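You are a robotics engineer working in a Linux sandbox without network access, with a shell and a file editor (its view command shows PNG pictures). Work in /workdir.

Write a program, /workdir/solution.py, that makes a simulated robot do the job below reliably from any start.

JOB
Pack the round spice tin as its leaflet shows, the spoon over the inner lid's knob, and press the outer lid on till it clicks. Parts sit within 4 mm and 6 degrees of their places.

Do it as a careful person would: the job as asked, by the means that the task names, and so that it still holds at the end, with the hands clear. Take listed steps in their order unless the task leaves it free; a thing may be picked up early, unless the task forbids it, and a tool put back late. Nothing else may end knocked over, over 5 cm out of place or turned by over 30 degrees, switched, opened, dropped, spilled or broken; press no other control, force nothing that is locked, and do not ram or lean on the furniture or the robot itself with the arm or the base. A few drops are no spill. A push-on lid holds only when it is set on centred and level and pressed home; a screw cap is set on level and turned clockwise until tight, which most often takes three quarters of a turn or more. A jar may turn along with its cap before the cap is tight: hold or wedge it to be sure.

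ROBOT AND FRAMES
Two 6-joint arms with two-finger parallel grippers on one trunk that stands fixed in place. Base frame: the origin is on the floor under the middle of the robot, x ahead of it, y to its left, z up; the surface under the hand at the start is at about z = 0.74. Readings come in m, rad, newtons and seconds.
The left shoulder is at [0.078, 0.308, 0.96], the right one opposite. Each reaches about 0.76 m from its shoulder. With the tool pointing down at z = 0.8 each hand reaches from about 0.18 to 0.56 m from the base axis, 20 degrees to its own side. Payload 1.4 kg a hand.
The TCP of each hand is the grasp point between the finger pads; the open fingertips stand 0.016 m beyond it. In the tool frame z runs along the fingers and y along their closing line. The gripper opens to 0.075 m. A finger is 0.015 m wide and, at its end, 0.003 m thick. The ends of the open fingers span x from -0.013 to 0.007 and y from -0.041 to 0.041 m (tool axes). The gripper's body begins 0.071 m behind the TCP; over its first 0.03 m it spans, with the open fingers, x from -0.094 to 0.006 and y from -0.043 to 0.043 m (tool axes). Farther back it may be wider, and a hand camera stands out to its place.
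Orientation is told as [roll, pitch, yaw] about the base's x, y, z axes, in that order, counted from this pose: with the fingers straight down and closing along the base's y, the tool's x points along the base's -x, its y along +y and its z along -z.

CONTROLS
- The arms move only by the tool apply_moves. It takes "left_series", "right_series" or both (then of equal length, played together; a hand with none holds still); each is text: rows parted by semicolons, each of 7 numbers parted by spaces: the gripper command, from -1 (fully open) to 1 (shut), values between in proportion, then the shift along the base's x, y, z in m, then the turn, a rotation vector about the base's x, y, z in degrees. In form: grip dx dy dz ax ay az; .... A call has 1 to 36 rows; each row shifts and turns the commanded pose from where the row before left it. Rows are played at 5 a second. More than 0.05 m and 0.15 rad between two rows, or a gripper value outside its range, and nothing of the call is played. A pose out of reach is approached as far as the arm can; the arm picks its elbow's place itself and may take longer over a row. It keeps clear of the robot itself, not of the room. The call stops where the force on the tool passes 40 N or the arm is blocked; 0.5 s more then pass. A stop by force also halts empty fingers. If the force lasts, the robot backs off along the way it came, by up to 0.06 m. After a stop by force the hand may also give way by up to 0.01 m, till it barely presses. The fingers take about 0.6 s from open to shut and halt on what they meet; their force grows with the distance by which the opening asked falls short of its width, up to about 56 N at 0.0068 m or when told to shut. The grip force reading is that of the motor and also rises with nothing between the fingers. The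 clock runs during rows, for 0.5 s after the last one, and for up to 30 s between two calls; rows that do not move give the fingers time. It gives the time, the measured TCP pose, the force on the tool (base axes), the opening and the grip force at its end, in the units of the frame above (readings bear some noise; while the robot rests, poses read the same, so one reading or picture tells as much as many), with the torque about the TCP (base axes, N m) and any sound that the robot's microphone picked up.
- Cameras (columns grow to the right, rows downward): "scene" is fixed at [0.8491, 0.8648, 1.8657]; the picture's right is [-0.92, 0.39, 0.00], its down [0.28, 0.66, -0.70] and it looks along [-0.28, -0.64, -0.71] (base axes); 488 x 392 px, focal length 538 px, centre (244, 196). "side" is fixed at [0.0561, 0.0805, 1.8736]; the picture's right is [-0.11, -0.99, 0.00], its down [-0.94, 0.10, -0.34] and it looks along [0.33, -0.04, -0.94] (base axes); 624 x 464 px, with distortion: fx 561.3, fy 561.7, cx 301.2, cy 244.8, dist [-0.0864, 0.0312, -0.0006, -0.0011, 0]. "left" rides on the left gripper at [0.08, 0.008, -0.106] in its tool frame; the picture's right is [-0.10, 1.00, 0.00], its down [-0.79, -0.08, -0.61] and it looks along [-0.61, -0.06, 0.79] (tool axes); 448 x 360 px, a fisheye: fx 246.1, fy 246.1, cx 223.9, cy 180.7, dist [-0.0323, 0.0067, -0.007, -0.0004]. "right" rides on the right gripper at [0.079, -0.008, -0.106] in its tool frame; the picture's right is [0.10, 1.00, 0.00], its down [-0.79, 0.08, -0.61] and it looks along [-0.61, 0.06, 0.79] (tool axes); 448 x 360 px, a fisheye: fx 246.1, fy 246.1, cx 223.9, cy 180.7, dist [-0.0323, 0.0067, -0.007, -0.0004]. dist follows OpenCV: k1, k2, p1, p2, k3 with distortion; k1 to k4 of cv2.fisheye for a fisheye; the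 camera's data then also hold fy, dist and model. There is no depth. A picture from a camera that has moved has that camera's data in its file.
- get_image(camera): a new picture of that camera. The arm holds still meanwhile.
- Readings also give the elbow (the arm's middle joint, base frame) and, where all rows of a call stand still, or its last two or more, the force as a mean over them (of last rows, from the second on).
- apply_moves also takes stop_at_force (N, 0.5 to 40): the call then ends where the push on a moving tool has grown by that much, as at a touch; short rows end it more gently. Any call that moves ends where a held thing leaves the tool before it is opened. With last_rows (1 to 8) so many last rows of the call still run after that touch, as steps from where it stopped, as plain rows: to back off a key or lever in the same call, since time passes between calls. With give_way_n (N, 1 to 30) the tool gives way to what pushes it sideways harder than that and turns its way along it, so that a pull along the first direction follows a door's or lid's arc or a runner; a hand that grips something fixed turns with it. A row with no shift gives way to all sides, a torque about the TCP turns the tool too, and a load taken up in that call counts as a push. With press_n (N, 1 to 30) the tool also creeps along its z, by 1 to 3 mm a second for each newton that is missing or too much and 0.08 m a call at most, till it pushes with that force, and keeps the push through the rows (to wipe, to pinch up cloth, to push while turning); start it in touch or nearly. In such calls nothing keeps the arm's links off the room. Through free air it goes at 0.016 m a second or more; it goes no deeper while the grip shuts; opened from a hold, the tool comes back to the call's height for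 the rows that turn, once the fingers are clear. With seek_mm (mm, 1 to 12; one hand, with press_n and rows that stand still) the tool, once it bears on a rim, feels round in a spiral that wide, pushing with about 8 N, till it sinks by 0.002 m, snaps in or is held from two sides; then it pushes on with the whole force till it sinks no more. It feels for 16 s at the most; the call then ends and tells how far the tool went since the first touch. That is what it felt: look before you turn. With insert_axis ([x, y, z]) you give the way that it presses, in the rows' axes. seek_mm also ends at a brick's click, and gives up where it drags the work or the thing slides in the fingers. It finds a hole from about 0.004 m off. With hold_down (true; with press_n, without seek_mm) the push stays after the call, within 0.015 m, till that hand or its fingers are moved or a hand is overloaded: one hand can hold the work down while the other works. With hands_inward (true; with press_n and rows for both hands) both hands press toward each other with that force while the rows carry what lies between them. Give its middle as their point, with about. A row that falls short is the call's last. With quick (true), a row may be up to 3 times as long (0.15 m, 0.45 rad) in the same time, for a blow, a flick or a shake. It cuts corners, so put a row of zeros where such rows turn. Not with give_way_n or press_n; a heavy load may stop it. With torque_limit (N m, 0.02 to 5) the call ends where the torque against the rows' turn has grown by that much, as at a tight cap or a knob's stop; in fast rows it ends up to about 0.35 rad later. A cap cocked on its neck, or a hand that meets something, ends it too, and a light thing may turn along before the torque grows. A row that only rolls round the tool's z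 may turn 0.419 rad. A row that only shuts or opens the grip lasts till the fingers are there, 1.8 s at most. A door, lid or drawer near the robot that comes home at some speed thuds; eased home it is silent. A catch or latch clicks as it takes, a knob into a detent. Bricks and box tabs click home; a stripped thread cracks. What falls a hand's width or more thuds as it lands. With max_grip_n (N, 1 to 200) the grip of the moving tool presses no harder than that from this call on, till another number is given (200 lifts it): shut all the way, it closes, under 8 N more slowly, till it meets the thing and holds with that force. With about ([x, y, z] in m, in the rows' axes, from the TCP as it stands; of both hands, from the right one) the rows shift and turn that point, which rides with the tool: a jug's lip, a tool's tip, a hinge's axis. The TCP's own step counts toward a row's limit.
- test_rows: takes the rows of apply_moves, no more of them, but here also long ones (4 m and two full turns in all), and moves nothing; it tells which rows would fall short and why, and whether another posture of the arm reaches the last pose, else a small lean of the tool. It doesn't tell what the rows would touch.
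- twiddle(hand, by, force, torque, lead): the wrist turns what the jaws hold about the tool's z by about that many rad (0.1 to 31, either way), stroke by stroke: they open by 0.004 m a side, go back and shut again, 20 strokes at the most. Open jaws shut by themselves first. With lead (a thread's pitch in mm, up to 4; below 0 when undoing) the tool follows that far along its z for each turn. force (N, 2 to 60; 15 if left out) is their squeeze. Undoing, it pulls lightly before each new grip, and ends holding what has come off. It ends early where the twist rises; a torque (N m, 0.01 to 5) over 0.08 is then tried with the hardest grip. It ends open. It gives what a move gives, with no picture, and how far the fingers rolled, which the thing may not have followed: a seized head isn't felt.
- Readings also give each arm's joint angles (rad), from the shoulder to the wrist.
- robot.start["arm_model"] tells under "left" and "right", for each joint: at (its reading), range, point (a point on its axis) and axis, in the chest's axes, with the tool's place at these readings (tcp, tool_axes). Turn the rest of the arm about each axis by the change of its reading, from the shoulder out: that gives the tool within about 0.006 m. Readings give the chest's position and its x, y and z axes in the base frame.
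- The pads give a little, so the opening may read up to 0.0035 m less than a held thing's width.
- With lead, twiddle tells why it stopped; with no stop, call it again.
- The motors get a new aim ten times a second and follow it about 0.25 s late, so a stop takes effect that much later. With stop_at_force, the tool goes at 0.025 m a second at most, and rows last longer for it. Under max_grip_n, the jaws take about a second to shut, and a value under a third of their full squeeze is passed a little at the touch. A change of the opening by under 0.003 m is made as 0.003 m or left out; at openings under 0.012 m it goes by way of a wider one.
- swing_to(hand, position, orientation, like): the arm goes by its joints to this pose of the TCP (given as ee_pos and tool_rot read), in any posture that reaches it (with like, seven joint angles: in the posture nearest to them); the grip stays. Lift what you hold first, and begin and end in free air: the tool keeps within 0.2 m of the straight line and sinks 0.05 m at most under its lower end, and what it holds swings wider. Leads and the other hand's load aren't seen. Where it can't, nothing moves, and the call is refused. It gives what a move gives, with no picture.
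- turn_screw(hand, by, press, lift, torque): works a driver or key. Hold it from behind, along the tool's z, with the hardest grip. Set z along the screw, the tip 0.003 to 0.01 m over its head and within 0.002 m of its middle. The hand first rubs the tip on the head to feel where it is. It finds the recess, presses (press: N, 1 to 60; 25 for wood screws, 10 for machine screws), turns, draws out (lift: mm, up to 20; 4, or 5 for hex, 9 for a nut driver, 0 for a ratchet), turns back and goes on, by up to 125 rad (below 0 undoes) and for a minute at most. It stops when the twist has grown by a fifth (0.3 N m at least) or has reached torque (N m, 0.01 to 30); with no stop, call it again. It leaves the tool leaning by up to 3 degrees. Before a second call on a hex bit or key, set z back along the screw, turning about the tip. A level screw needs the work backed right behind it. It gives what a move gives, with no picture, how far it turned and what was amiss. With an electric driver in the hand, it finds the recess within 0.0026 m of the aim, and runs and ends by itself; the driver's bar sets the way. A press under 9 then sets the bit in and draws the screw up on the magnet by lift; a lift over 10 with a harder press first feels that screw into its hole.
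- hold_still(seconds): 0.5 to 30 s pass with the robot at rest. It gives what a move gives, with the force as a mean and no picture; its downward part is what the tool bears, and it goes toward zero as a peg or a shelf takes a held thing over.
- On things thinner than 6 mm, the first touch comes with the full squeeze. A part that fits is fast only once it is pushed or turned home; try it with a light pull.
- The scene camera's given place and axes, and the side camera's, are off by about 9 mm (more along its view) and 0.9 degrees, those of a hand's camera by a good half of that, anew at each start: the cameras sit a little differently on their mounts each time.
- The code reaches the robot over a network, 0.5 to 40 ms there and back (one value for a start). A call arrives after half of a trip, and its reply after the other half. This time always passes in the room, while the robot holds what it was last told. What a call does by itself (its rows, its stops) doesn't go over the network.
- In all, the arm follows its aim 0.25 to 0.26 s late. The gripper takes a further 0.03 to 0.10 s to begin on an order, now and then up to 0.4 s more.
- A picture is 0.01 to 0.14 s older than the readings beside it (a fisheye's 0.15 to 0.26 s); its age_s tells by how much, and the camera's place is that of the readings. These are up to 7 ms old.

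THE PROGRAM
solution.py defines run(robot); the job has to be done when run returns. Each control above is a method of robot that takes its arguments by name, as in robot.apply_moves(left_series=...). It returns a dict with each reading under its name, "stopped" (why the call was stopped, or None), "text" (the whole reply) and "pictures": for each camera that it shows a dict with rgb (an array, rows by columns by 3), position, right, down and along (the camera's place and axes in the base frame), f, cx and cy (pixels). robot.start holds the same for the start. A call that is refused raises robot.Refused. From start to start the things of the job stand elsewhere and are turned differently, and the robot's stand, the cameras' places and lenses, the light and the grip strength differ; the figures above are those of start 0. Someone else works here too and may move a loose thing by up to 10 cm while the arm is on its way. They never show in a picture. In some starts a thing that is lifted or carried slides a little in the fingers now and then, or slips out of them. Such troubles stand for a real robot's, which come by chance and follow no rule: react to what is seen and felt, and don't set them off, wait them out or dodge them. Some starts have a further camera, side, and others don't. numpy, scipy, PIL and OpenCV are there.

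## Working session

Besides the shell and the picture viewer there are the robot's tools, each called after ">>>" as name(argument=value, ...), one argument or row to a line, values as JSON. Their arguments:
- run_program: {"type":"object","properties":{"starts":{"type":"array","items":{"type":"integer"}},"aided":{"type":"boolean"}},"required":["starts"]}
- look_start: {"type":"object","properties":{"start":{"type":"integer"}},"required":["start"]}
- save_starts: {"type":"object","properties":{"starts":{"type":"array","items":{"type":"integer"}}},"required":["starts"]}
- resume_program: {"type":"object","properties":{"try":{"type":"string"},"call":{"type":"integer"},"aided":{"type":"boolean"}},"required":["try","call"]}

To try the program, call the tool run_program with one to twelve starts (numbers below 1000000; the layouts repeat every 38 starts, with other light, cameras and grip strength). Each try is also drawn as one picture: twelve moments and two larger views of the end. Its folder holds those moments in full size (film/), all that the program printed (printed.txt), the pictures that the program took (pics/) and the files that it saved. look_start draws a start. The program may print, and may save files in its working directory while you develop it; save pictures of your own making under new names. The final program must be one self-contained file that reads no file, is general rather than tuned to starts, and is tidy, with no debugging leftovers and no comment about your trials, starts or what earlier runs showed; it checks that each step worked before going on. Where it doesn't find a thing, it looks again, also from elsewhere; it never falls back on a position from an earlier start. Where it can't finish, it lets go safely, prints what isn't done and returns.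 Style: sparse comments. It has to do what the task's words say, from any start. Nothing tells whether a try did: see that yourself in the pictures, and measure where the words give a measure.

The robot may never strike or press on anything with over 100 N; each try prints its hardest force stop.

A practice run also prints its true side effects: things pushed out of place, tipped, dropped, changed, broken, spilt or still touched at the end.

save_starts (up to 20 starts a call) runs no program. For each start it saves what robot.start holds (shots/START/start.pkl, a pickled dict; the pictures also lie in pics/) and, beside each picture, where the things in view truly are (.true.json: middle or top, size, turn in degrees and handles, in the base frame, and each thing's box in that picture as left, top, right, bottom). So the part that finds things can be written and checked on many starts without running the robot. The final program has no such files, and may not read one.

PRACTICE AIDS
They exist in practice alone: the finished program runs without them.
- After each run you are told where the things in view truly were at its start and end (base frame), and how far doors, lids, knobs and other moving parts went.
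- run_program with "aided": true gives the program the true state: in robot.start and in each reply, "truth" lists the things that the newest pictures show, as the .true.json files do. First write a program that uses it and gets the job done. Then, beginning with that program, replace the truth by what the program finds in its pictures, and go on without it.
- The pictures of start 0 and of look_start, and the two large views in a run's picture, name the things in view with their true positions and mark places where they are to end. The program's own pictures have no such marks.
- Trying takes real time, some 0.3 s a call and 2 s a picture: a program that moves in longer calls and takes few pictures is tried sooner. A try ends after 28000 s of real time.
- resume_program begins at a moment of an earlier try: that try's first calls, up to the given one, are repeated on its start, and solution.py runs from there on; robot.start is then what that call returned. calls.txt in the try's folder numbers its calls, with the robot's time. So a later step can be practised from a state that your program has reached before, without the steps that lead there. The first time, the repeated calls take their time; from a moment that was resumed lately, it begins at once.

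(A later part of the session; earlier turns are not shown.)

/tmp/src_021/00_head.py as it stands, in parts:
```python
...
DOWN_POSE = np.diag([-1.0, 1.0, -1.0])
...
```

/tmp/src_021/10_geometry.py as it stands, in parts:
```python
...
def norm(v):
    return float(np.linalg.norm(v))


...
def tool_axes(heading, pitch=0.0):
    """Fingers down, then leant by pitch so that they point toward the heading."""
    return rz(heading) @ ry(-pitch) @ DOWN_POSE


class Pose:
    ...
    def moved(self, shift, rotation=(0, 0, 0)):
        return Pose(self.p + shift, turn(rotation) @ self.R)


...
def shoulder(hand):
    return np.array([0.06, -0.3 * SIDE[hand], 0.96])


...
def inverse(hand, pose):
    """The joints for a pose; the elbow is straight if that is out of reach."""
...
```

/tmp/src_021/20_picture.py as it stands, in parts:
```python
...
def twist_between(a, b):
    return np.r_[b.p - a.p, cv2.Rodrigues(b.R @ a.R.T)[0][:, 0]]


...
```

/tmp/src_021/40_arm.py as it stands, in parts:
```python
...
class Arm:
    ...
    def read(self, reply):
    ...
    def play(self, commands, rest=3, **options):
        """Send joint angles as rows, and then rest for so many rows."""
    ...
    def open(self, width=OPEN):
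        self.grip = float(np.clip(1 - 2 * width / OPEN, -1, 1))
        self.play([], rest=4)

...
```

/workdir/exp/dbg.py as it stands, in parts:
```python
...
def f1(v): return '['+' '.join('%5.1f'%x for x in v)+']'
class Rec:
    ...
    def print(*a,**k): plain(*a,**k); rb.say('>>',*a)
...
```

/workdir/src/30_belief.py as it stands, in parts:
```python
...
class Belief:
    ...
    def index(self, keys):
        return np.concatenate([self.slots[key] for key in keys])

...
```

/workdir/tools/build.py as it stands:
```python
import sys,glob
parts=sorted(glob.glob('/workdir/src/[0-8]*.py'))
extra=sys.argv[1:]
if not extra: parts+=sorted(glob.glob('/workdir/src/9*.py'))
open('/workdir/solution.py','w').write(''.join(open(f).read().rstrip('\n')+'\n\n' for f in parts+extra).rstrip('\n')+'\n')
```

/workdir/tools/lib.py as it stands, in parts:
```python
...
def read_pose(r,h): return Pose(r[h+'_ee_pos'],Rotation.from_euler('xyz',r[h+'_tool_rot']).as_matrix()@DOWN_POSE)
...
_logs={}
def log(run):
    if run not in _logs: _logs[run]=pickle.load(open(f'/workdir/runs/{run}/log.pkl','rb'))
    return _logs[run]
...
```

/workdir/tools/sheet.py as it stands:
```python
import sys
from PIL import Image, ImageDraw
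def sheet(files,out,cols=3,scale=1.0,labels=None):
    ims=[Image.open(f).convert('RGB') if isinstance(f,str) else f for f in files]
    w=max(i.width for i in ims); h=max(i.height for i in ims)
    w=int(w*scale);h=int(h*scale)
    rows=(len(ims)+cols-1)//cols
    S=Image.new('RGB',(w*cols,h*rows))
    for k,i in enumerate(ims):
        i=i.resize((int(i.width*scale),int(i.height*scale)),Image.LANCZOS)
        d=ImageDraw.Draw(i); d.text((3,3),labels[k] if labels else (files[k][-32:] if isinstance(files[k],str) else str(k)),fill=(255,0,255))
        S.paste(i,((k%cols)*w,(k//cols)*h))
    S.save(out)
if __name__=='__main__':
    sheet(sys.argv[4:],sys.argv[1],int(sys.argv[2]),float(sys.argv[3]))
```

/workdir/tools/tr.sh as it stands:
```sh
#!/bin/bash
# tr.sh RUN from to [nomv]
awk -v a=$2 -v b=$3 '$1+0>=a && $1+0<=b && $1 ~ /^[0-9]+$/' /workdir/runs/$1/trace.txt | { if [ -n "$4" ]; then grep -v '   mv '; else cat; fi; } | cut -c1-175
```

```bash
cd /workdir/tools; grep -n '!!' ../runs/023_start52/trace.txt | cut -c1-260; cat > t_cmd.py <<'E'
from lib import *
run=sys.argv[1]; a,b=int(sys.argv[2]),int(sys.argv[3]); L=log(run); h='right'
aim=read_pose(L[0][2],h)
for i,(n,k,r) in enumerate(L):
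    if n!='apply_moves': continue
    if h+'_series' in k:
        for row in k[h+'_series'].split(';'):
            v=np.array(row.split(),float); aim=aim.moved(v[1:4],np.radians(v[4:]))
        rd=read_pose(r,h)
        if a<=i<=b: print(i,'cmd-read',twist_between(rd,aim)*1000,'dq',(inverse(h,aim)-inverse(h,rd))*1000,'q',inverse(h,rd),r['stopped'] or '')
    if r['stopped'] or 'out of reach' in r['text']: aim=read_pose(r,h); print('   reset',i,r['text'][-400:] if a<=i<=b else '')
E
export OMP_NUM_THREADS=1 OPENBLAS_NUM_THREADS=1; python3 t_cmd.py 023_start52 636 700
```

```text
411:443 !! stopped in row 7 (right hand): the arm was blocked; the commanded pose is now the measured one ['stopped in row 7 (right hand): the arm was blocked; the commanded pose is now the measured one']
413:444 !! stopped in row 6 (right hand): the force on the tool passed its limit at 47 N (the readings are from after the stop); the commanded pose is now the measured one ['stopped in row 6 (right hand): the force on the tool passed its limit at 47 N (the rea
452:483 !! stopped in row 3 (right hand): the held thing left the tool; the commanded pose is now the measured one ['stopped in row 3 (right hand): the held thing left the tool; the commanded pose is now the measured one']
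   reset 443 
   reset 444 
   reset 483 
637 cmd-read [-3.55  4.54 18.41 36.07 -1.35  1.73] dq [ -0.34 -31.78 -12.83  30.13 -32.49   6.83] q [0.37 0.93 0.9  1.05 1.56 0.03] 
638 cmd-read [ -8.31   2.26   0.08  16.99 -18.21  -4.64] dq [ -3.97 -46.24  81.98 -51.   -18.26   4.41] q [-0.1   0.77  1.41  0.78  1.84  0.93] 
640 cmd-read [-10.85   3.31   0.86  20.82 -17.63   7.06] dq [ -3.86 -53.88  97.34 -60.59 -24.2   -6.59] q [-0.1   0.84  1.45  0.66  1.85  0.92] 
642 cmd-read [ -3.37   4.05  16.45  21.17 -49.88   6.09] dq [ -2.   -82.51  82.49 -47.94 -27.41  -2.19] q [-0.1   0.83  1.47  0.64  1.85  0.91] 
643 cmd-read [ -3.58   7.33  15.3   24.98 -51.39   9.35] dq [  3.99 -83.11  88.79 -54.17 -30.12   1.34] q [-0.1   0.83  1.47  0.65  1.85  0.92] 
644 cmd-read [ -2.72   6.2   15.4   23.88 -50.2    5.78] dq [  2.12 -78.78  80.2  -48.37 -28.7    2.83] q [-0.1   0.82  1.48  0.64  1.84  0.92] 
645 cmd-read [-12.96   6.72  -3.42  29.74 -13.15   4.54] dq [  0.23 -46.25 105.01 -68.42 -31.11   2.05] q [-0.1   0.87  1.48  0.6   1.85  0.92] 
646 cmd-read [ -7.08   6.15  11.86  26.68 -38.6    6.67] dq [  0.36 -77.82  96.21 -54.03 -30.94   0.76] q [-0.1   0.86  1.49  0.58  1.85  0.92] 
647 cmd-read [ -7.09   6.04  11.2   24.24 -40.12   5.63] dq [  1.   -77.58  99.17 -58.67 -28.36   1.91] q [-0.1   0.86  1.49  0.58  1.85  0.92] 
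648 cmd-read [ -7.23   5.56  11.02  25.63 -33.1    7.76] dq [ -0.44 -72.19  88.92 -47.53 -29.85  -1.36] q [-0.1   0.86  1.5   0.56  1.85  0.92] 
649 cmd-read [ -5.26   5.51  11.25  24.51 -43.07   4.13] dq [  0.06 -73.3   91.33 -57.83 -28.73   2.73] q [-0.1   0.86  1.5   0.57  1.84  0.92] 
650 cmd-read [ -4.62   4.96  15.52 -11.38  18.86  -5.76] dq [ 16.06  -7.31 -48.64  82.     8.13  22.34] q [ 0.18  0.66  1.42  1.03  1.81 -1.46] 
652 cmd-read [ -2.73   1.51   2.93  -7.85 -33.29 -19.81] dq [  5.92 -57.67 105.22 -82.63  12.88  22.5 ] q [-0.15  0.89  1.02  0.85  1.52  1.73] 
653 cmd-read [ -2.73   1.61   2.93  -7.85 -33.29 -19.81] dq [  6.12 -57.76 105.37 -82.71  12.95  22.68] q [-0.15  0.89  1.02  0.85  1.52  1.73] 
655 cmd-read [ -2.83   1.81   3.03  -7.85 -33.29 -19.81] dq [  6.48 -58.5  106.33 -82.94  13.09  23.02] q [-0.15  0.89  1.02  0.85  1.52  1.73] 
656 cmd-read [-9.5   4.33  0.15 17.82 -6.31 21.3 ] dq [  0.37 -42.59  74.56 -41.35 -22.25 -17.3 ] q [-0.09  0.76  1.45  0.73  1.85  0.93] 
658 cmd-read [-10.39   3.88   0.51  34.9  -19.45   9.56] dq [ -7.94 -51.4   94.68 -61.72 -39.46  -9.92] q [-0.09  0.84  1.48  0.63  1.85  0.92] 
660 cmd-read [ -3.67   4.29  16.61  26.59 -53.1   14.58] dq [ -4.   -86.28  90.11 -56.63 -35.41 -10.89] q [-0.1   0.83  1.49  0.62  1.84  0.92] 
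661 cmd-read [ -3.38   4.53  15.76  22.94 -45.71  12.41] dq [ -1.57 -77.86  77.49 -44.65 -29.96  -7.16] q [-0.1   0.82  1.5   0.6   1.85  0.92] 
662 cmd-read [ -3.46   4.82  15.2   21.18 -44.3    6.92] dq [ -0.01 -75.49  75.58 -42.21 -26.37  -0.45] q [-0.1   0.82  1.5   0.59  1.84  0.92] 
663 cmd-read [-12.01   5.32  -4.28  26.44 -12.27   6.18] dq [ -1.48 -39.85  97.31 -67.44 -28.52  -1.28] q [-0.1   0.86  1.5   0.56  1.85  0.92] 
664 cmd-read [ -5.2    6.23  11.86  22.6  -44.77   7.36] dq [  2.22 -75.62  94.15 -60.42 -27.27   1.84] q [-0.1   0.86  1.5   0.55  1.85  0.92] 
665 cmd-read [ -5.34   4.72  12.05  21.85 -37.97   6.08] dq [ -0.61 -70.94  83.39 -48.11 -26.3    0.  ] q [-0.1   0.85  1.51  0.54  1.85  0.92] 
666 cmd-read [ -6.14   5.2   12.04  23.58 -39.76   7.91] dq [ -0.46 -75.18  91.78 -54.23 -28.52  -1.23] q [-0.1   0.86  1.5   0.54  1.85  0.92] 
667 cmd-read [ -5.85   4.98  12.05  22.56 -40.03   5.18] dq [ -0.4  -74.18  89.87 -53.05 -26.82   1.3 ] q [-0.1   0.86  1.5   0.54  1.85  0.92] 
668 cmd-read [-4.93  5.32 14.22 -8.54 15.07 -6.65] dq [ 16.27 -10.52 -38.93  71.61   6.42  23.44] q [ 0.18  0.67  1.41  1.02  1.82 -1.47] 
670 cmd-read [-5.13  5.33 14.14 41.59 -7.35 -5.55] dq [ -5.67 -37.4    2.14  31.02 -40.94   9.82] q [-0.09  0.59  1.44  0.87  1.51 -0.31] 
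672 cmd-read [-5.03  5.33 14.14 41.59 -7.35 -5.55] dq [ -5.65 -37.     1.51  31.25 -40.94   9.84] q [-0.09  0.59  1.44  0.87  1.51 -0.31] 
673 cmd-read [-10.13   6.09  -1.52  18.3  -13.88   1.94] dq [  4.   -47.89  92.22 -54.81 -18.47   6.71] q [-0.09  0.78  1.4   0.73  1.84  0.9 ] 
675 cmd-read [-10.24   3.76  -0.02  23.35 -21.18  -0.17] dq [ -3.52 -51.49  98.4  -65.06 -25.39   2.61] q [-0.1   0.85  1.45  0.62  1.84  0.9 ] 
677 cmd-read [ -3.47   3.18  16.96  20.63 -53.2    2.92] dq [ -3.66 -85.27  88.41 -53.97 -26.66   0.2 ] q [-0.1   0.84  1.47  0.6   1.84  0.9 ] 
678 cmd-read [ -4.69   2.52  16.05  20.14 -47.96  12.65] dq [ -5.35 -84.46  90.45 -54.6  -28.57 -11.45] q [-0.1   0.84  1.47  0.6   1.84  0.9 ] 
679 cmd-read [ -6.1    4.7   14.55  29.76 -43.94  13.6 ] dq [ -4.4  -83.25  93.96 -53.62 -37.51  -8.89] q [-0.1   0.84  1.46  0.6   1.84  0.89] 
680 cmd-read [-18.22   6.84 -13.28  38.35   9.12   7.06] dq [ -3.19 -26.93 110.33 -70.8  -38.66  -0.75] q [-0.1   0.86  1.46  0.56  1.84  0.89] 
681 cmd-read [-4.93  5.29 14.3  -9.93 19.12 -7.11] dq [ 16.3   -6.15 -46.24  78.84   7.14  23.88] q [ 0.18  0.67  1.39  1.02  1.81 -1.47] 
683 cmd-read [-4.99  4.26 14.94 34.52  6.89 -4.12] dq [ -4.76 -23.53 -23.55  56.53 -33.04   6.35] q [-0.1   0.61  1.41  0.91  1.44 -0.67] 
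685 cmd-read [-4.99  4.36 14.74 34.52  6.89 -4.12] dq [ -4.53 -23.4  -22.93  55.76 -32.99   6.57] q [-0.1   0.61  1.41  0.91  1.44 -0.67] 
686 cmd-read [ -8.31   5.28  -1.16  19.62 -18.6    1.75] dq [  2.   -45.4   86.78 -56.87 -20.55   5.21] q [-0.09  0.78  1.41  0.73  1.84  0.89] 
688 cmd-read [ -9.39   4.79   1.35  33.65 -16.38   9.32] dq [ -5.08 -47.77  84.24 -50.99 -37.46  -6.15] q [-0.1   0.85  1.47  0.6   1.84  0.89] 
690 cmd-read [ -2.13   4.59  18.44  26.96 -55.1    6.08] dq [ -2.87 -85.1   81.49 -48.59 -33.61  -0.43] q [-0.1   0.84  1.47  0.6   1.83  0.89] 
691 cmd-read [ -2.27   4.51  18.65  20.99 -49.77   5.18] dq [ -0.52 -82.08  74.35 -39.44 -26.41   1.14] q [-0.1   0.84  1.48  0.59  1.83  0.89] 
692 cmd-read [ -2.88   6.41  17.73  21.34 -45.68   8.09] dq [  3.7  -80.11  73.78 -36.7  -25.69   2.12] q [-0.09  0.83  1.48  0.6   1.83  0.89] 
693 cmd-read [-12.05   3.95  -4.15  27.96 -10.44   1.42] dq [ -4.98 -38.64  94.16 -62.95 -29.56   0.65] q [-0.1   0.87  1.48  0.56  1.84  0.89] 
694 cmd-read [ -6.34   2.94  12.25  22.56 -43.36   1.96] dq [ -5.16 -78.35  98.27 -60.77 -27.73   0.08] q [-0.1   0.87  1.47  0.55  1.84  0.89] 
695 cmd-read [ -6.87   2.88  12.26  22.01 -38.65   1.18] dq [ -5.01 -76.5   94.   -53.54 -26.51   0.81] q [-0.1   0.87  1.48  0.55  1.84  0.89] 
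696 cmd-read [ -6.45   4.1   12.05  21.22 -33.52   5.76] dq [ -1.83 -71.42  84.52 -44.61 -25.54  -0.91] q [-0.1   0.86  1.49  0.54  1.84  0.89] 
697 cmd-read [ -7.42   4.86  11.23  22.43 -34.01   5.55] dq [ -0.8  -73.54  92.35 -50.31 -26.39   0.66] q [-0.1   0.87  1.48  0.54  1.84  0.89] 
698 cmd-read [-5.3   5.56 15.47 -9.31 15.78 -4.32] dq [ 17.02 -12.79 -39.8   75.18   7.05  21.77] q [ 0.17  0.68  1.39  1.02  1.82 -1.47] 
700 cmd-read [ -3.95   3.08   6.42  -7.4   30.72 -17.5 ] dq [ 10.    15.41 -65.12  89.09  15.16  24.59] q [ 0.11  0.89  1.13  0.66  1.89 -1.54] 
```

```bash
cd /workdir/tools; export OMP_NUM_THREADS=1 OPENBLAS_NUM_THREADS=1; python3 t_cmd.py 023_start52 425 500 | cut -c1-260 | sed 's/ q \[.*\]//' ; ./tr.sh 023_start52 436 452
```

```text
425 cmd-read [ 1.51  3.8  -2.39 15.82  5.61  0.29] dq [ -0.37  13.36 -13.2   -2.53 -16.39   2.91] 
427 cmd-read [ -0.89   0.45 -23.32   0.15  22.94   1.54] dq [ -2.24  45.89  14.49 -40.19 -11.43  -1.48] 
429 cmd-read [  2.15  -0.54 -20.47  19.58  31.17   1.89] dq [-14.18  50.68  -6.74 -24.1  -33.42 -11.28] 
431 cmd-read [  3.72  -0.19 -20.6   19.9   18.47   2.28] dq [-12.58  44.89   1.78 -37.88 -27.29 -12.34] 
433 cmd-read [  5.37   0.2  -20.61  25.06  12.97   3.4 ] dq [-13.47  44.78  -1.1  -41.46 -28.78 -15.92] 
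435 cmd-read [  6.68   0.58 -19.58  21.9    8.1    1.78] dq [-11.9   52.73 -24.49 -29.07 -22.83 -14.43] 
437 cmd-read [ 13.52   4.44 -24.41  34.46 -24.04   6.73] dq [ -9.35  88.01 -86.24 -36.69 -20.58 -16.54] 
439 cmd-read [ -3.1   -5.31 -32.39 -15.29  46.4    7.31] dq [ -7.88  21.81  96.9  -69.23  -5.65 -15.46] 
440 cmd-read [  1.95  -8.64 -52.38  -9.06  49.4   -2.91] dq [-21.02 102.04  13.31 -66.38 -12.83 -18.77] 
441 cmd-read [ -1.66  -6.68 -77.87 -13.11  66.94  -1.72] dq [ -15.94  117.09   88.02 -139.49  -18.02  -15.38] 
442 cmd-read [ -4.3   -5.64 -94.01   0.16  84.14 -10.34] dq [ -19.06  170.09   45.81 -142.02  -39.03  -11.58] 
443 cmd-read [ -11.96   -1.96 -116.39   43.83  133.59  -22.82] dq [ -26.61  202.21   72.16 -180.05 -103.03  -11.86] stopped in row 7 (right hand): the arm was blocked; the commanded pose is now the measured one
   reset 443 .8
right_joint angles: [0.525, 1.325, 0.0, 0.3, 1.548, 1.682, 0.089]
right_elbow: [0.299, -0.162, 1.0241]
right joints allow a turn about the tool's z of: [1.92, -2.094]
chest position: [-0.0002, 0.0003, 0.9599]
chest axes: [[1.0, 0.0, 0.0001], [0.0, 1.0, -0.0001], [-0.0001, 0.0001, 1.0]]
stops so far: 1
stopped in row 7 (right hand): the arm was blocked; the commanded pose is now the measured one
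444 cmd-read [ -22.3     1.49 -129.49   35.21  157.49  -32.73] dq [ -13.55  218.96   94.04 -193.83 -111.09   10.39] stopped in row 6 (right hand): the force on the tool passed its limit at 47 N (the readings are from after the
   reset 444 [0.2973, -0.1591, 1.0248]
right joints allow a turn about the tool's z of: [1.92, -2.094]
chest position: [-0.0001, 0.0003, 0.9599]
chest axes: [[1.0, 0.0001, 0.0], [-0.0001, 1.0, 0.0], [0.0, 0.0, 1.0]]
stops so far: 2, the hardest at 47 N
stopped in row 6 (right hand): the force on the tool passed its limit at 47 N (the readings are from after the stop); the commanded pose is now the measured one
445 cmd-read [ 0.12  0.63  3.2   5.8  -0.4  -1.3 ] dq [ -0.7   12.19 -38.61  23.19  -4.79   0.54] 
446 cmd-read [  2.82  -4.17   2.8  -13.26  -9.2   -2.33] dq [ -4.74  20.14 -51.19  29.65  16.14  -2.23] 
447 cmd-read [  5.46   0.93  18.51  10.39 -46.09  -0.36] dq [  0.95   8.55 -95.88  42.37  14.77  -0.56] 
449 cmd-read [  6.26   1.73  18.01   9.95 -45.19   0.63] dq [   1.5    41.93 -160.64   74.7    14.62   -1.  ] 
450 cmd-read [  5.31  -1.02  18.52  11.16 -44.87   3.04] dq [ -3.22 -36.81  -6.31  -1.67   8.35  -8.74] 
452 cmd-read [  1.3   -1.43   3.92 -13.85 -19.6   -2.31] dq [  3.74 -13.48   8.49  -6.01  22.17   0.68] 
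454 cmd-read [  2.97  -0.52  20.94  -2.96 -44.11  -0.74] dq [  4.46 -47.07   1.09   8.24  23.58  -0.91] 
455 cmd-read [  4.73   1.05  20.29   0.04 -47.79  -1.99] dq [  5.34 -40.18  -7.58   5.36  23.2    1.12] 
456 cmd-read [  0.7   -1.18  -5.24 -18.16 -15.15   0.55] dq [  5.47   0.62  20.44 -26.09  23.6   -1.12] 
457 cmd-read [  4.85   0.21  11.49  -4.27 -46.86  -0.09] dq [  4.88 -33.52  16.23 -22.25  25.88  -2.29] 
458 cmd-read [  3.78  -2.04   3.04 -11.86 -30.98  -5.89] dq [  1.53 -15.66  17.26 -23.63  25.89   0.49] 
459 cmd-read [  3.87  -2.34   2.48 -13.45 -32.56  -5.48] dq [  1.64 -16.05  20.29 -26.96  27.85  -0.37] 
460 cmd-read [  4.18  -2.91   1.52 -15.1  -33.55  -5.01] dq [  0.98 -15.05  22.46 -30.28  29.38  -1.98] 
461 cmd-read [  4.28  -3.21   1.82 -15.1  -33.55  -5.01] dq [  0.32 -15.57  22.18 -29.46  29.21  -2.61] 
462 cmd-read [  8.8    1.53  29.62  14.74 -67.08  -3.49] dq [  0.78 -54.46 -18.23   6.35  18.26  -0.51] 
464 cmd-read [  3.89   1.23  12.74   8.95 -19.1   -4.34] dq [ -1.27 -10.05 -34.07  21.96  -1.71   3.36] 
466 cmd-read [  4.12   5.13  23.13  18.04 -45.61 -12.76] dq [  5.77 -46.55 -10.     0.7    0.74  19.75] 
467 cmd-read [  2.34   2.17  10.02   8.85 -17.34 -15.14] dq [  0.78 -21.72  -0.91  -2.62  -0.97  17.1 ] 
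468 cmd-read [  2.65   2.34  16.2    9.87 -20.41 -13.91] dq [  1.   -25.73 -18.47  16.07  -0.98  16.03] 
470 cmd-read [  2.62  -1.53 -13.95   0.22  -6.52 -13.09] dq [ -4.97   7.88  40.02 -57.09   2.57   8.5 ] 
472 cmd-read [  8.86   0.72  -9.72  11.52 -22.81  -0.45] dq [ -5.65  23.13  -7.11 -39.34  -3.54  -5.39] 
474 cmd-read [  4.95  -2.61  -8.51  -3.8  -11.    -4.02] dq [ -6.24  14.75   2.44 -25.29   7.08  -2.62] 
476 cmd-read [ 5.55 -3.13 -8.97 -4.3  -8.68 -3.49] dq [ -7.58  23.45 -12.9  -15.46   6.79  -4.51] 
478 cmd-read [  5.67  -4.27  -9.93  -9.67 -19.44  -6.48] dq [ -7.64   3.3   24.96 -43.78  14.95  -0.54] 
480 cmd-read [  6.27  -7.46 -10.08 -16.87 -28.81  -2.35] dq [-11.03 -30.5   87.45 -76.17  24.74  -7.33] 
482 cmd-read [  2.16 -13.98 -28.38 -73.58 -12.21  26.13] dq [ -3.92  20.36  51.26 -49.22  76.53 -26.87] 
483 cmd-read [  16.66  -38.88  -65.57 -218.11  -67.96   19.05] dq [ -15.83   80.62   27.64 -102.44  230.67  -16.07] stopped in row 3 (right hand): the held thing left the tool; the commanded pose is now the measured one
   reset 483 3, 1.361, 0.0, 0.293, 1.574, 0.934, -0.164]
right_elbow: [0.3259, -0.2179, 1.0149]
right joints allow a turn about the tool's z of: [2.269, -1.92]
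chest position: [-0.0002, 0.0002, 0.9599]
chest axes: [[1.0, 0.0, 0.0001], [0.0, 1.0, 0.0], [-0.0001, 0.0, 1.0]]
stops so far: 2, the hardest at 47 N
stopped in row 3 (right hand): the held thing left the tool; the commanded pose is now the measured one
484 cmd-read [-2.63  4.79 14.95 32.89  2.02  1.94] dq [  1.59  23.16 -97.18  64.61 -31.94   2.79] 
485 cmd-read [-1.93  4.69 16.25 33.73  0.24 -0.09] dq [   0.81   31.05 -118.45   75.16  -32.11    4.29] 
486 cmd-read [ -5.78   4.12  -1.14 -43.6   34.55  -7.79] dq [ 17.5   59.22 -97.33 100.38   8.11  26.11] 
488 cmd-read [ -5.69   4.84   3.64 -31.61  47.67   5.56] dq [  15.18   58.18 -118.54  117.52   -0.59    9.64] 
490 cmd-read [ -2.24   5.17  25.06  39.87 -52.86 -25.06] dq [   8.94 -123.55  167.98 -121.4    -3.36   40.93] 
491 cmd-read [ -2.24   5.17  24.96  39.87 -52.86 -25.06] dq [   8.94 -123.58  168.43 -121.82   -3.36   40.93] 
493 cmd-read [ -3.73   6.09  16.42  42.8  -11.51  11.71] dq [  3.99 -42.97   9.42   1.83 -31.96  -0.67] 
495 cmd-read [ -3.72   5.61  18.24  47.81 -40.54   0.91] dq [ 10.46 -60.78  48.79 -45.91  -6.04  14.6 ] 
497 cmd-read [ -4.42   4.48   4.37 -19.16  47.42  18.21] dq [ 10.05  37.08 -98.88 116.99  -3.06  -8.6 ] 
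499 cmd-read [ -5.37   3.66   6.28 -37.21  24.91 -19.85] dq [  16.38   58.09 -123.51  119.29    8.86   37.5 ] 
436 r close                  outer est[  1.9  -0.7  55.9] m0.83/-1.00 tilt3.0 err[ 59.9 -26.7   5.9] t4 F[ -4.3  -0.3   4.1] w30.6 0.4s 
437   mv close miss [  0.6   0.6  15.0] z 53 Fz 7.1
438 r close                  outer est[ 10.4   1.2  53.9] m0.82/0.00 tilt2.7 err[ 59.4 -27.8   4.9] t4 F[ -3.7   0.3   7.1] w30.6 0.1s 
439   push [ -0.0  -0.0  -8.0] F [ -0.9   1.6  10.4] moved [  5.8   0.3  -1.5]
440   push [ -0.0  -0.0 -16.0] F [ -3.4   1.7  15.2] moved [ -2.2   3.1  -8.1]
441   push [ -0.0  -0.0 -22.0] F [ -2.9   2.5  23.3] moved [ -0.7   1.4  -2.5]
442   push [ -0.0  -0.0 -27.0] F [ -4.8   1.0  28.5] moved [ -2.3   1.7  -3.8]
443 !! stopped in row 7 (right hand): the arm was blocked; the commanded pose is now the measured one ['stopped in row 7 (right hand): the arm was blocked; the commanded pose 
443   push [ -0.0  -0.0 -32.0] F [  1.6   2.1   5.9] moved [  0.3   1.4   2.0]
444 !! stopped in row 6 (right hand): the force on the tool passed its limit at 47 N (the readings are from after the stop); the commanded pose is now the measured one ['stopp
444   push [ -0.0  -0.0 -37.0] F [  1.1   2.3   2.4] moved [  2.5   2.4  -1.2]
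445   push [  0.0   0.0   0.0] F [ -0.1   1.0   2.5] moved [  0.6   0.5   0.2]
447   mv release miss [ 17.7   4.9 -12.7] z 116 Fz 0.1
448 r release<close          outer est[ 18.1   7.4  45.7] m0.18/0.14 err[ 64.1 -26.6  46.7] t21 F[  1.1   1.0   0.1] w51.3 0.4s ?outer:0.18
448 >> outer lid: it did not click
448 PLAN outer lid right cost 1.3 pitch 15 turned 28 yaw 28 x 0.000 spot None
450   mv travel miss [ -2.1   3.3  -9.8] z 133 Fz -0.1
451 r check<take<fetch       outer est[ 18.1   7.4  45.7] m0.16/0.00 err[ 64.1 -26.6  46.7] t21 F[  1.5   0.6  -0.1] w58.3 0.4s ?outer:0.16
452   mv take miss [ -0.8   2.9 -10.6] z 92 Fz 0.4
```

```bash
cd /workdir; cat > exp/swing.py <<'E'
def main(J,rb):
    arm=J.right
    def rd(tag): print(tag,f1(twist_between(arm.reading,arm.aim)*1000))
    qa=inverse('right',Pose([.42,-.25,.95],tool_axes(.2,.2))); qb=qa+np.array([.15,-.15,.15,.15,.15,.15])
    for k in range(2):
        arm.play([qb]); rd('b'); arm.play([qa]); rd('a')
    for k in range(2):
        if k: arm.aim=arm.aim.moved([.01,.01,-.01],[.03,0,0]); arm.play([qb]); rd('off b'); arm.play([qa]); rd('off a')
        t=rb.last['time_s']
        out=rb.swing_to(hand='right',position=list(arm.aim.p),orientation=list(Rotation.from_matrix(arm.aim.R@DOWN_POSE).as_euler('xyz')),like=list(rb.last['right_joint angles']))
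        arm.read(out); rd('swing'); print(out['time_s']-t,out['stopped'],[l for l in out['text'].split('\n') if not l.startswith(('left','right','chest','truth'))])
        for k in range(2):
            arm.play([qb]); rd('b'); arm.play([qa]); rd('a')
E
python3 tools/build.py exp/dbg.py exp/swing.py; cd tools; cat > t_push.py <<'E'
from lib import *
import re
for d in sorted(glob.glob('/workdir/runs/02[0-3]_*')):
    run=os.path.basename(d)
    if not os.path.exists(d+'/log.pkl'): continue
    lines=open(d+'/trace.txt').read().split('\n'); P=[l for l in lines if '  push' in l]
    if not P: continue
    calls=[int(l.split()[0]) for l in P]; L=log(run); h='right'; aim=read_pose(L[0][2],h); out=[]
    for i,(n,k,r) in enumerate(L):
        if n!='apply_moves': continue
        if h+'_series' in k:
            for row in k[h+'_series'].split(';'):
                v=np.array(row.split(),float); aim=aim.moved(v[1:4],np.radians(v[4:]))
            rd=read_pose(r,h)
            if i in calls and ('snap' in r['text'] or r['stopped']): out.append('%s d%.0f dq%.0f reach %.3f q3 %.2f %s'%(P[calls.index(i)].split('F')[0][-8:],norm(aim.p-rd.p)*1000,np.abs(inverse(h,aim)-inverse(h,rd)).max()*1000,norm((rd.p-shoulder(h))[:2]),inverse(h,rd)[2],(r['stopped'] or '')[:45]))
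        if r['stopped'] or 'out of reach' in r['text']: aim=read_pose(r,h)
    print(run,'closemoves',sum('mv close' in l for l in lines),out); _logs=None
    import lib; lib._logs.clear()
E
export OMP_NUM_THREADS=1 OPENBLAS_NUM_THREADS=1; python3 t_push.py
```

```text
020_start12 closemoves 2 [' -22.0]  d131 dq149 reach 0.526 q3 1.21 ']
020_start17 closemoves 2 [' -16.0]  d85 dq90 reach 0.477 q3 1.45 ']
020_start27 closemoves 2 []
020_start28 closemoves 2 [' -22.0]  d72 dq117 reach 0.392 q3 1.72 ']
020_start29 closemoves 2 [' -22.0]  d127 dq156 reach 0.510 q3 1.32 ']
020_start3 closemoves 2 [' -22.0]  d132 dq144 reach 0.542 q3 1.07 ']
020_start30 closemoves 2 [' -22.0]  d126 dq142 reach 0.517 q3 1.28 ']
020_start33 closemoves 2 [' -16.0]  d43 dq78 reach 0.382 q3 1.59 ']
020_start34 closemoves 2 [' -22.0]  d111 dq158 reach 0.440 q3 1.76 ']
020_start35 closemoves 2 [' -22.0]  d129 dq153 reach 0.536 q3 1.09 ']
021_start13 closemoves 2 []
021_start37 closemoves 2 []
021_start46 closemoves 2 [' -22.0]  d125 dq193 reach 0.435 q3 1.92 ']
021_start47 closemoves 2 [' -22.0]  d113 dq142 reach 0.458 q3 1.65 ']
021_start53 closemoves 2 [' -22.0]  d115 dq137 reach 0.493 q3 1.37 ']
021_start59 closemoves 2 [' -22.0]  d106 dq142 reach 0.493 q3 1.23 ']
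021_start60 closemoves 2 [' -22.0]  d91 dq129 reach 0.466 q3 1.27 ']
021_start61 closemoves 2 [' -22.0]  d105 dq142 reach 0.499 q3 1.16 ']
021_start63 closemoves 2 [' -22.0]  d118 dq152 reach 0.473 q3 1.60 ']
021_start64 closemoves 2 [' -22.0]  d85 dq146 reach 0.453 q3 1.33 ']
021_start69 closemoves 2 [' -22.0]  d91 dq124 reach 0.474 q3 1.23 ']
021_start70 closemoves 2 [' -22.0]  d95 dq117 reach 0.422 q3 1.73 ']
022_start62 closemoves 2 [' -22.0]  d59 dq92 reach 0.332 q3 1.98 ']
023_start38 closemoves 2 [' -22.0]  d97 dq133 reach 0.469 q3 1.31 ']
023_start43 closemoves 2 [' -22.0]  d63 dq111 reach 0.393 q3 1.59 ']
023_start44 closemoves 2 [' -22.0]  d90 dq131 reach 0.453 q3 1.39 ']
023_start48 closemoves 2 [' -22.0]  d78 dq124 reach 0.458 q3 1.08 ']
023_start52 closemoves 14 [' -32.0]  d117 dq202 reach 0.473 q3 0.29 stopped in row 7 (right hand): the arm was bl', ' -37.0]  d131 dq219 reach 0.476 q3 0.30 stopped in row 6 (right hand): the force on t']
023_start54 closemoves 2 []
023_start56 closemoves 2 [' -16.0]  d75 dq97 reach 0.477 q3 1.32 ']
023_start58 closemoves 2 [' -22.0]  d99 dq130 reach 0.487 q3 1.15 ']
023_start74 closemoves 2 [' -22.0]  d110 dq147 reach 0.424 q3 1.86 ']
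```

>>> run_program(
  starts=[2],
  aided=true,
)

```text
start 2: the program ran to its end; ended at 25 s after 16 calls; force stops 0; side effects: none; picture: runs/024_start2/film.png
truly, at the start (base frame, m): round spice tin middle [0.449, -0.074, 0.768], turned -63.0 degrees; salt cup middle [0.272, 0.272, 0.761], turned -86.0 degrees; turmeric cup middle [0.253, 0.048, 0.761], turned -178.0 degrees; chilli cup middle [0.431, 0.188, 0.761], turned -123.0 degrees; fenugreek cup middle [0.265, -0.042, 0.761], turned 130.0 degrees; cumin cup middle [0.457, 0.29, 0.761], turned -13.0 degrees; coriander cup middle [0.525, 0.145, 0.761], turned -30.0 degrees; pepper cup middle [0.261, 0.146, 0.761], turned 145.0 degrees; flat inner lid middle [0.281, -0.323, 0.751], turned -86.0 degrees; brass spice spoon middle [0.221, -0.158, 0.747], turned -17.0 degrees; deep outer lid middle [0.496, -0.339, 0.765], turned 97.0 degrees; upright skewer middle [0.525, 0.565, 0.82], turned -90.0 degrees; three-armed handle middle [0.587, 0.44, 0.756], turned -90.0 degrees; upright skewer middle [0.595, 0.565, 0.82], turned -90.0 degrees; skewer peg board middle [0.595, 0.565, 0.751], turned -90.0 degrees
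truly, at the end (base frame, m): round spice tin middle [0.449, -0.074, 0.768], turned -63.0 degrees; salt cup middle [0.272, 0.272, 0.761], turned -86.0 degrees; turmeric cup middle [0.253, 0.048, 0.761], turned -178.0 degrees; chilli cup middle [0.431, 0.188, 0.761], turned -123.0 degrees; fenugreek cup middle [0.265, -0.042, 0.761], turned 130.0 degrees; cumin cup middle [0.457, 0.29, 0.761], turned -13.0 degrees; coriander cup middle [0.525, 0.145, 0.761], turned -30.0 degrees; pepper cup middle [0.261, 0.146, 0.761], turned 145.0 degrees; flat inner lid middle [0.281, -0.323, 0.751], turned -86.0 degrees; brass spice spoon middle [0.221, -0.158, 0.747], turned -17.0 degrees; deep outer lid middle [0.496, -0.339, 0.765], turned 97.0 degrees; upright skewer middle [0.525, 0.565, 0.82], turned -90.0 degrees; three-armed handle middle [0.587, 0.44, 0.756], turned -90.0 degrees; spice tin leaflet middle [0.698, -0.006, 0.873], turned -90.0 degrees; upright skewer middle [0.595, 0.565, 0.82], turned -90.0 degrees; skewer peg board middle [0.595, 0.565, 0.751], turned -90.0 degrees
b [  1.4  -1.2  -5.3 -10.0   4.2   8.9]
a [  4.3   2.1  -0.5   7.7  -8.7   7.2]
b [ -5.2  -2.5   2.9 -14.3   5.3  -7.4]
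a [  5.5   0.6  -1.0   8.7  -8.4   4.4]
swing [  5.5   1.0  -1.0   8.7  -8.4   2.4]
0.6999999999999993 None ['time_s: 7.6']
b [ -4.2  -2.3   3.0  -8.6   2.4  -7.0]
a [  4.8   0.5  -0.5  10.8  -9.1   7.7]
b [ -6.5  -2.0   3.2 -13.3   5.5  -5.3]
a [  4.7   0.2  -1.7   4.8  -9.2   5.6]
off b [  4.4   8.3  -9.2  17.7   7.9 -12.3]
off a [ 16.2  10.2 -12.0  40.9 -14.2   8.1]
swing [  3.0   1.8  -2.3  10.6  -3.0   2.0]
0.8000000000000007 None ['time_s: 18.6']
b [ -5.7  -2.3   1.9 -11.2   4.9  -4.2]
a [  4.5   0.6  -1.7  10.1 -10.2   5.5]
b [ -5.7  -2.2   2.0 -10.0   4.2  -4.1]
a [  6.0  -0.1  -0.8   7.7 -13.7   7.0]
ERR inn 300.4 out 269.1 spo 266.2 sal 388.6 fen 228.3 chi 312.4 tur 184.2 pep 232.6 cor 175.2 cum 367.4 spoonyaw -77.0 z 0 0 0
tin moved 0 nudges 0 calls 17 pics 0 t 25 cpu 0 MB 115
```

```bash
cd /workdir; cat tools/ed.py; grep -h -B1 -A1 'snap' runs/021_start13/trace.txt runs/021_start37/trace.txt runs/023_start54/trace.txt | cut -c1-160; grep -h '  push' runs/021_start13/trace.txt | cut -c1-160; cat tools/t_plan.py
```

```text
def sub(f,a,b):
    f='/workdir/src/'+f if '/' not in f else f
    s=open(f).read(); assert s.count(a)==1,(f,s.count(a),a[:80]); open(f,'w').write(s.replace(a,b))
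def between(f,a,b,new):
    f='/workdir/src/'+f if '/' not in f else f
    s=open(f).read(); assert s.count(a)==1,(f,s.count(a),a); i=s.index(a); j=s.index(b,i+1) if b else len(s); open(f,'w').write(s[:i]+new+s[j:])
432 r align<close            outer est[ -0.1  -0.4  59.8] m1.00/-1.00 tilt0.1 err[ -0.1  -0.4   2.8] t0 F[ -1.1  -1.0  -1.7] w30.6 0.1s 
433 !! None ['heard: snap']
433   mv close miss [  0.3  -0.6   7.1] z 46 Fz 5.5
--
393 r align<close            outer est[ -0.3  -0.0  60.3] m0.89/-1.00 tilt0.1 err[ -0.3  -0.0   2.3] t0 F[ -0.7  -0.5  -1.4] w30.8 0.1s 
394 !! None ['heard: snap']
394   mv close miss [  0.8   0.1   7.0] z 46 Fz 4.6
--
419 r align<close            outer est[ -0.6  -0.3  59.7] m0.85/-1.00 tilt0.2 err[ -0.6  -0.3   1.7] t0 F[  0.9  -0.3  -1.8] w30.8 0.1s 
420 !! None ['heard: snap']
420   mv close miss [ -0.1  -0.2   6.7] z 45 Fz 7.7
435   push [  0.0   0.0   0.0] F [ -0.7   0.1  -1.3] moved [ -0.4  -0.0   0.5]
from lib import *
exec(open('/workdir/src/80_pack.py').read())
def world_job(s):
    T=truth(s); J=Packing(Dummy(start(s))); S=J.scene
    for h,a in S.arms.items(): S.pictures[h].cover_gripper(a.mount,a.width)
    for t in S.things: t.put(true_pose(t.name,T[TRUE_NAME[t.name]]),slack())
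    for n in SPICES:
        c=S.spices[n]=S.new_cup(n,SPICES[n][0]); c.put(true_pose(n,T[TRUE_NAME[n]]),slack())
    for t in S.things: S.take_in(t)
    L=T.get('spice tin leaflet')
    if L:
        yaw=wrap(2*np.radians(L['yaw']+90))/2 if abs(wrap(2*np.radians(L['yaw']))/2)>np.pi/4 else wrap(2*np.radians(L['yaw']))/2
        S.leaflet.put(Pose(at(np.array(L['centre'][:2])-.0965*along(yaw),TABLE),rz(yaw)),slack())
    return J
def jump(a,pose): a.q=a.joints_for(pose)
def dry(J,names=NAMES[1:]):
    S=J.scene; txt=[]; tot=0
    for n in names:
        t=S.named(n); w=n[:3]+':'
        for k in range(3):
            try:
                goal=J.seat(n); c=plan_carry(S,t,goal); a=c.arm
                for b in S.arms.values():
                    if b is not a: plan_route(S,b,PARK[b.hand]); jump(b,PARK[b.hand])
                tool=t.frame@c.grip.hold(c.turned,c.pitch); a.width=c.grip.opening; up=(t.shape.height-c.grip.point[2]+.048)*UP
                if visible_share(S,a,tool.moved(up),t)<.5: w+='(blind%s)'%('!' if plan_viewpoint(S,a,t.hull.mean(0),UP) is None else '')
                plan_route(S,a,tool.moved(up)); jump(a,tool); a.width=c.grip.width; S.grasped(a,t,c.grip); jump(a,tool.moved(.072*UP))
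                dest=Pose(goal.p,goal.R if n=='spoon' else rz(c.yaw)) if c.spot is None else Pose(c.spot,rz(c.yaw)); dest=J.holding(a,dest); lift=(.03 if n in('inner lid','spoon','outer lid') and c.spot is None else .064)*UP
                plan_route(S,a,dest.moved(lift)); jump(a,dest); S.released(a,t.pose.p[2],S.tin if c.spot is None else None); jump(a,dest.moved(.055*UP))
            except Trouble as e:
                w+='FAIL '+str(e)+' '; S.arms['right'].load=S.arms['left'].load=None; t.put(J.seat(n),slack(),S.tin); break
            w+='%s%d/%.0f '%(a.hand[0].upper() if c.spot is not None else '',np.degrees(c.pitch),c.cost)
            if c.spot is None: tot+=c.cost; break
        txt.append(w)
    return tot,''.join(txt)
if __name__=='__main__':
  for s in map(int,sys.argv[1:]) if sys.argv[1:] else range(38):
    t0=time.time(); tot,txt=dry(world_job(s)); print(s,'%.0fs %.0f'%(time.time()-t0,tot),txt,flush=True)
```

```bash
cd /workdir; for r in 45 40 48; do echo == $r; cat runs/023_start$r/printed.txt | cut -c1-150 | head -50; done
```

```text
== 45
salt: it slipped from the fingers
salt: it slipped from the fingers
DROP coriander tin 267 [ 55.0   3.0  53.0] tilt 31
coriander: test
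  fallen coriander 278 n4 0.51 tilt 32 dir -2 err[ -1.2   1.5  -0.0] true tilt 31
  fallen coriander 285 n3 0.55 tilt 31 dir 2 err[ -0.3   0.3  -0.3] true tilt 31
cumin: it slipped from the fingers
DROP inner lid table 407 [-142.0 -234.0  11.0] tilt 0
inner lid: test
DROP inner lid tin 428 [-72.0   8.0  67.0] tilt 0
inner lid: test
  fallen inner lid 438 n4 0.59 tilt 1 dir -28 err[ -0.1  -0.6   1.4] true tilt 0
  fallen inner lid 444 n3 0.20 tilt 24 dir -101 err[ -0.6   5.8 -20.1] true tilt 0
inner lid: not found: inner lid
  fallen inner lid 494 n4 0.32 tilt 3 dir 7 err[148.4 -20.0  -0.2] true tilt 0
  fallen inner lid 500 n3 0.34 tilt 6 dir -15 err[148.7 -21.3   3.0] true tilt 0
inner lid: the fingers closed to 0 mm instead of on it
  fallen inner lid 571 n4 0.53 tilt 1 dir 93 err[ -1.0   0.9  -1.5] true tilt 0
  fallen inner lid 577 n3 0.23 tilt 27 dir 165 err[  4.4  -1.6 -17.0] true tilt 0
inner lid: not found: inner lid
  fallen inner lid 633 n4 0.62 tilt 2 dir -67 err[ -0.0   0.1   1.3] true tilt 0
  fallen inner lid 640 n3 0.20 tilt 21 dir 49 err[ -4.8  -4.2 -24.7] true tilt 0
inner lid: not found: inner lid
  fallen inner lid 699 n4 0.36 tilt 5 dir -19 err[148.1 -13.7   0.9] true tilt 0
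  fallen inner lid 705 n3 0.34 tilt 3 dir -38 err[148.4 -12.8  -1.6] true tilt 0
inner lid: the fingers closed to 0 mm instead of on it
  fallen inner lid 776 n4 0.57 tilt 0 dir -24 err[ -0.6  -0.4  -0.9] true tilt 0
  fallen inner lid 782 n3 0.23 tilt 20 dir 119 err[ -0.3  -5.9 -25.8] true tilt 0
inner lid: not found: inner lid
  fallen inner lid 848 n4 0.33 tilt 7 dir -35 err[149.5 -14.7   1.9] true tilt 0
  fallen inner lid 855 n3 0.33 tilt 4 dir -3 err[146.6 -11.0  -1.6] true tilt 0
Traceback (most recent call last):
  File "solution.py", line 2111, in run
    try: J=rb.job=Packing(rb); main(J,rb) if 'main' in globals() else (J.run(),J.withdraw(),J.left_to_do() and print('LEFT',J.left_to_do()))
                               ~~~~^^^^^^
  File "solution.py", line 2123, in main
    if not when: return drops(J,rb)
                        ~~~~~^^^^^^
  File "solution.py", line 2157, in drops
    try: J.run()
         ~~~~~^^
  File "solution.py", line 2018, in run
    self.see_to(name)
    ~~~~~~~~~~~^^^^^^
  File "solution.py", line 2011, in see_to
    raise GaveUp(f"the {name} could not be put in its place")
<run_path>.GaveUp: the inner lid could not be put in its place

ERR inn 71.2 out 264.2 spo 219.5 sal 2.0 fen 1.0 chi 0.7 tur 0.6 pep 1.2 cor 0.7 cum 1.1 spoonyaw -103.8 z 56 0 0
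tin moved 0 nudges 1 calls 856 pics 327 t 2193 cpu 371 MB 664
== 40
salt: it is no longer where it was
DROP coriander tin 246 [-15.0  -7.0  67.0] tilt 0
coriander: test
  fallen coriander 257 n4 0.55 tilt 3 dir 142 err[ -0.9  -0.6   0.1] true tilt 0
  fallen coriander 263 n3 0.53 tilt 3 dir -163 err[  0.2  -0.1  -0.2] true tilt 0
DROP inner lid table 385 [-169.0 -250.0  11.0] tilt 0
inner lid: test
DROP inner lid tin 404 [-49.0  42.0  67.0] tilt 0
inner lid: test
  fallen inner lid 414 n4 0.68 tilt 0 dir 162 err[  0.1  -0.4  -0.7] true tilt 0
  fallen inner lid 420 n3 0.63 tilt 1 dir 87 err[ 48.3 -41.4   1.7] true tilt 0
spoon: it slipped from the fingers
DROP spoon tin 499 [ -5.0  14.0  56.0] tilt 0
spoon: test
  fallen spoon 509 n4 0.37 tilt 63 dir 32 err[ 99.0  51.4  -5.5] true tilt 0
  fallen spoon 515 n3 0.30 tilt 56 dir 50 err[ 69.1  71.0   6.3] true tilt 0
spoon: not found: spoon
  fallen spoon 566 n4 0.36 tilt 60 dir 3 err[165.3  52.6 -37.6] true tilt 0
  fallen spoon 572 n3 0.20 tilt 47 dir 1 err[163.8  69.1 -39.3] true tilt 0
spoon: not found: spoon
  fallen spoon 624 n4 0.34 tilt 60 dir 2 err[165.1  76.9 -37.5] true tilt 0
  fallen spoon 630 n3 0.20 tilt 46 dir 1 err[162.9 102.2 -39.4] true tilt 0
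spoon: not found: spoon
  fallen spoon 681 n4 0.31 tilt 52 dir -18 err[116.9 -16.8 -10.0] true tilt 0
  fallen spoon 687 n3 0.25 tilt 49 dir -16 err[110.0 -28.6  -6.7] true tilt 0
spoon: not found: spoon
  fallen spoon 740 n4 0.35 tilt 60 dir 3 err[165.5  80.3 -37.7] true tilt 0
  fallen spoon 746 n3 0.19 tilt 47 dir 3 err[163.8 107.9 -39.3] true tilt 0
spoon: not found: spoon
  fallen spoon 797 n4 0.39 tilt 53 dir 4 err[164.6  40.6 -38.4] true tilt 0
  fallen spoon 803 n3 0.20 tilt 46 dir 1 err[164.3  65.7 -39.4] true tilt 0
spoon: not found: spoon
  fallen spoon 855 n4 0.34 tilt 53 dir 3 err[164.5  88.5 -38.5] true tilt 0
  fallen spoon 861 n3 0.19 tilt 46 dir -1 err[163.2 122.4 -39.6] true tilt 0
spoon: not found: spoon
Traceback (most recent call last):
  File "solution.py", line 2111, in run
    try: J=rb.job=Packing(rb); main(J,rb) if 'main' in globals() else (J.run(),J.withdraw(),J.left_to_do() and print('LEFT',J.left_to_do()))
                               ~~~~^^^^^^
  File "solution.py", line 2123, in main
    if not when: return drops(J,rb)
                        ~~~~~^^^^^^
  File "solution.py", line 2157, in drops
    try: J.run()
         ~~~~~^^
  File "solution.py", line 2018, in run
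    self.see_to(name)
    ~~~~~~~~~~~^^^^^^
  File "solution.py", line 2011, in see_to
    raise GaveUp(f"the {name} could not be put in its place")
== 48
coriander: it has shifted in the fingers
coriander: it slipped from the fingers
  fallen coriander 266 n4 0.28 tilt 109 dir 130 err[-157.4 -243.1   5.7] true tilt 87
  fallen coriander 273 n3 0.24 tilt 72 dir 116 err[-130.6 -224.7   6.3] true tilt 87
coriander: not found: coriander
  fallen coriander 325 n4 0.27 tilt 9 dir 49 err[-249.1 -251.0  30.1] true tilt 87
  fallen coriander 331 n3 0.26 tilt 14 dir 63 err[-252.7 -251.7  32.1] true tilt 87
coriander: not found: coriander
  fallen coriander 385 n4 0.26 tilt 110 dir 108 err[-129.0 -227.8   6.4] true tilt 87
  fallen coriander 391 n3 0.25 tilt 76 dir 106 err[-121.5 -223.7   6.0] true tilt 87
coriander: not found: coriander
  fallen coriander 444 n4 0.29 tilt 21 dir 104 err[-151.9 -302.6  36.6] true tilt 87
coriander: it is no longer where it was
  fallen coriander 463 n4 0.43 tilt 89 dir 37 err[ -1.6  -1.4   0.9] true tilt 87
  fallen coriander 469 n3 0.51 tilt 95 dir -142 err[  0.5   1.0   2.2] true tilt 87
SHOVE after spoon 616 [ 25.0 -30.0   0.0] turned 4
ERR inn 0.0 out 0.0 spo 0.2 sal 2.2 fen 1.6 chi 0.8 tur 0.5 pep 1.5 cor 1.2 cum 0.5 spoonyaw 0.4 z 46 49 45
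tin moved 39 nudges 3 calls 661 pics 230 t 1508 cpu 197 MB 489
```

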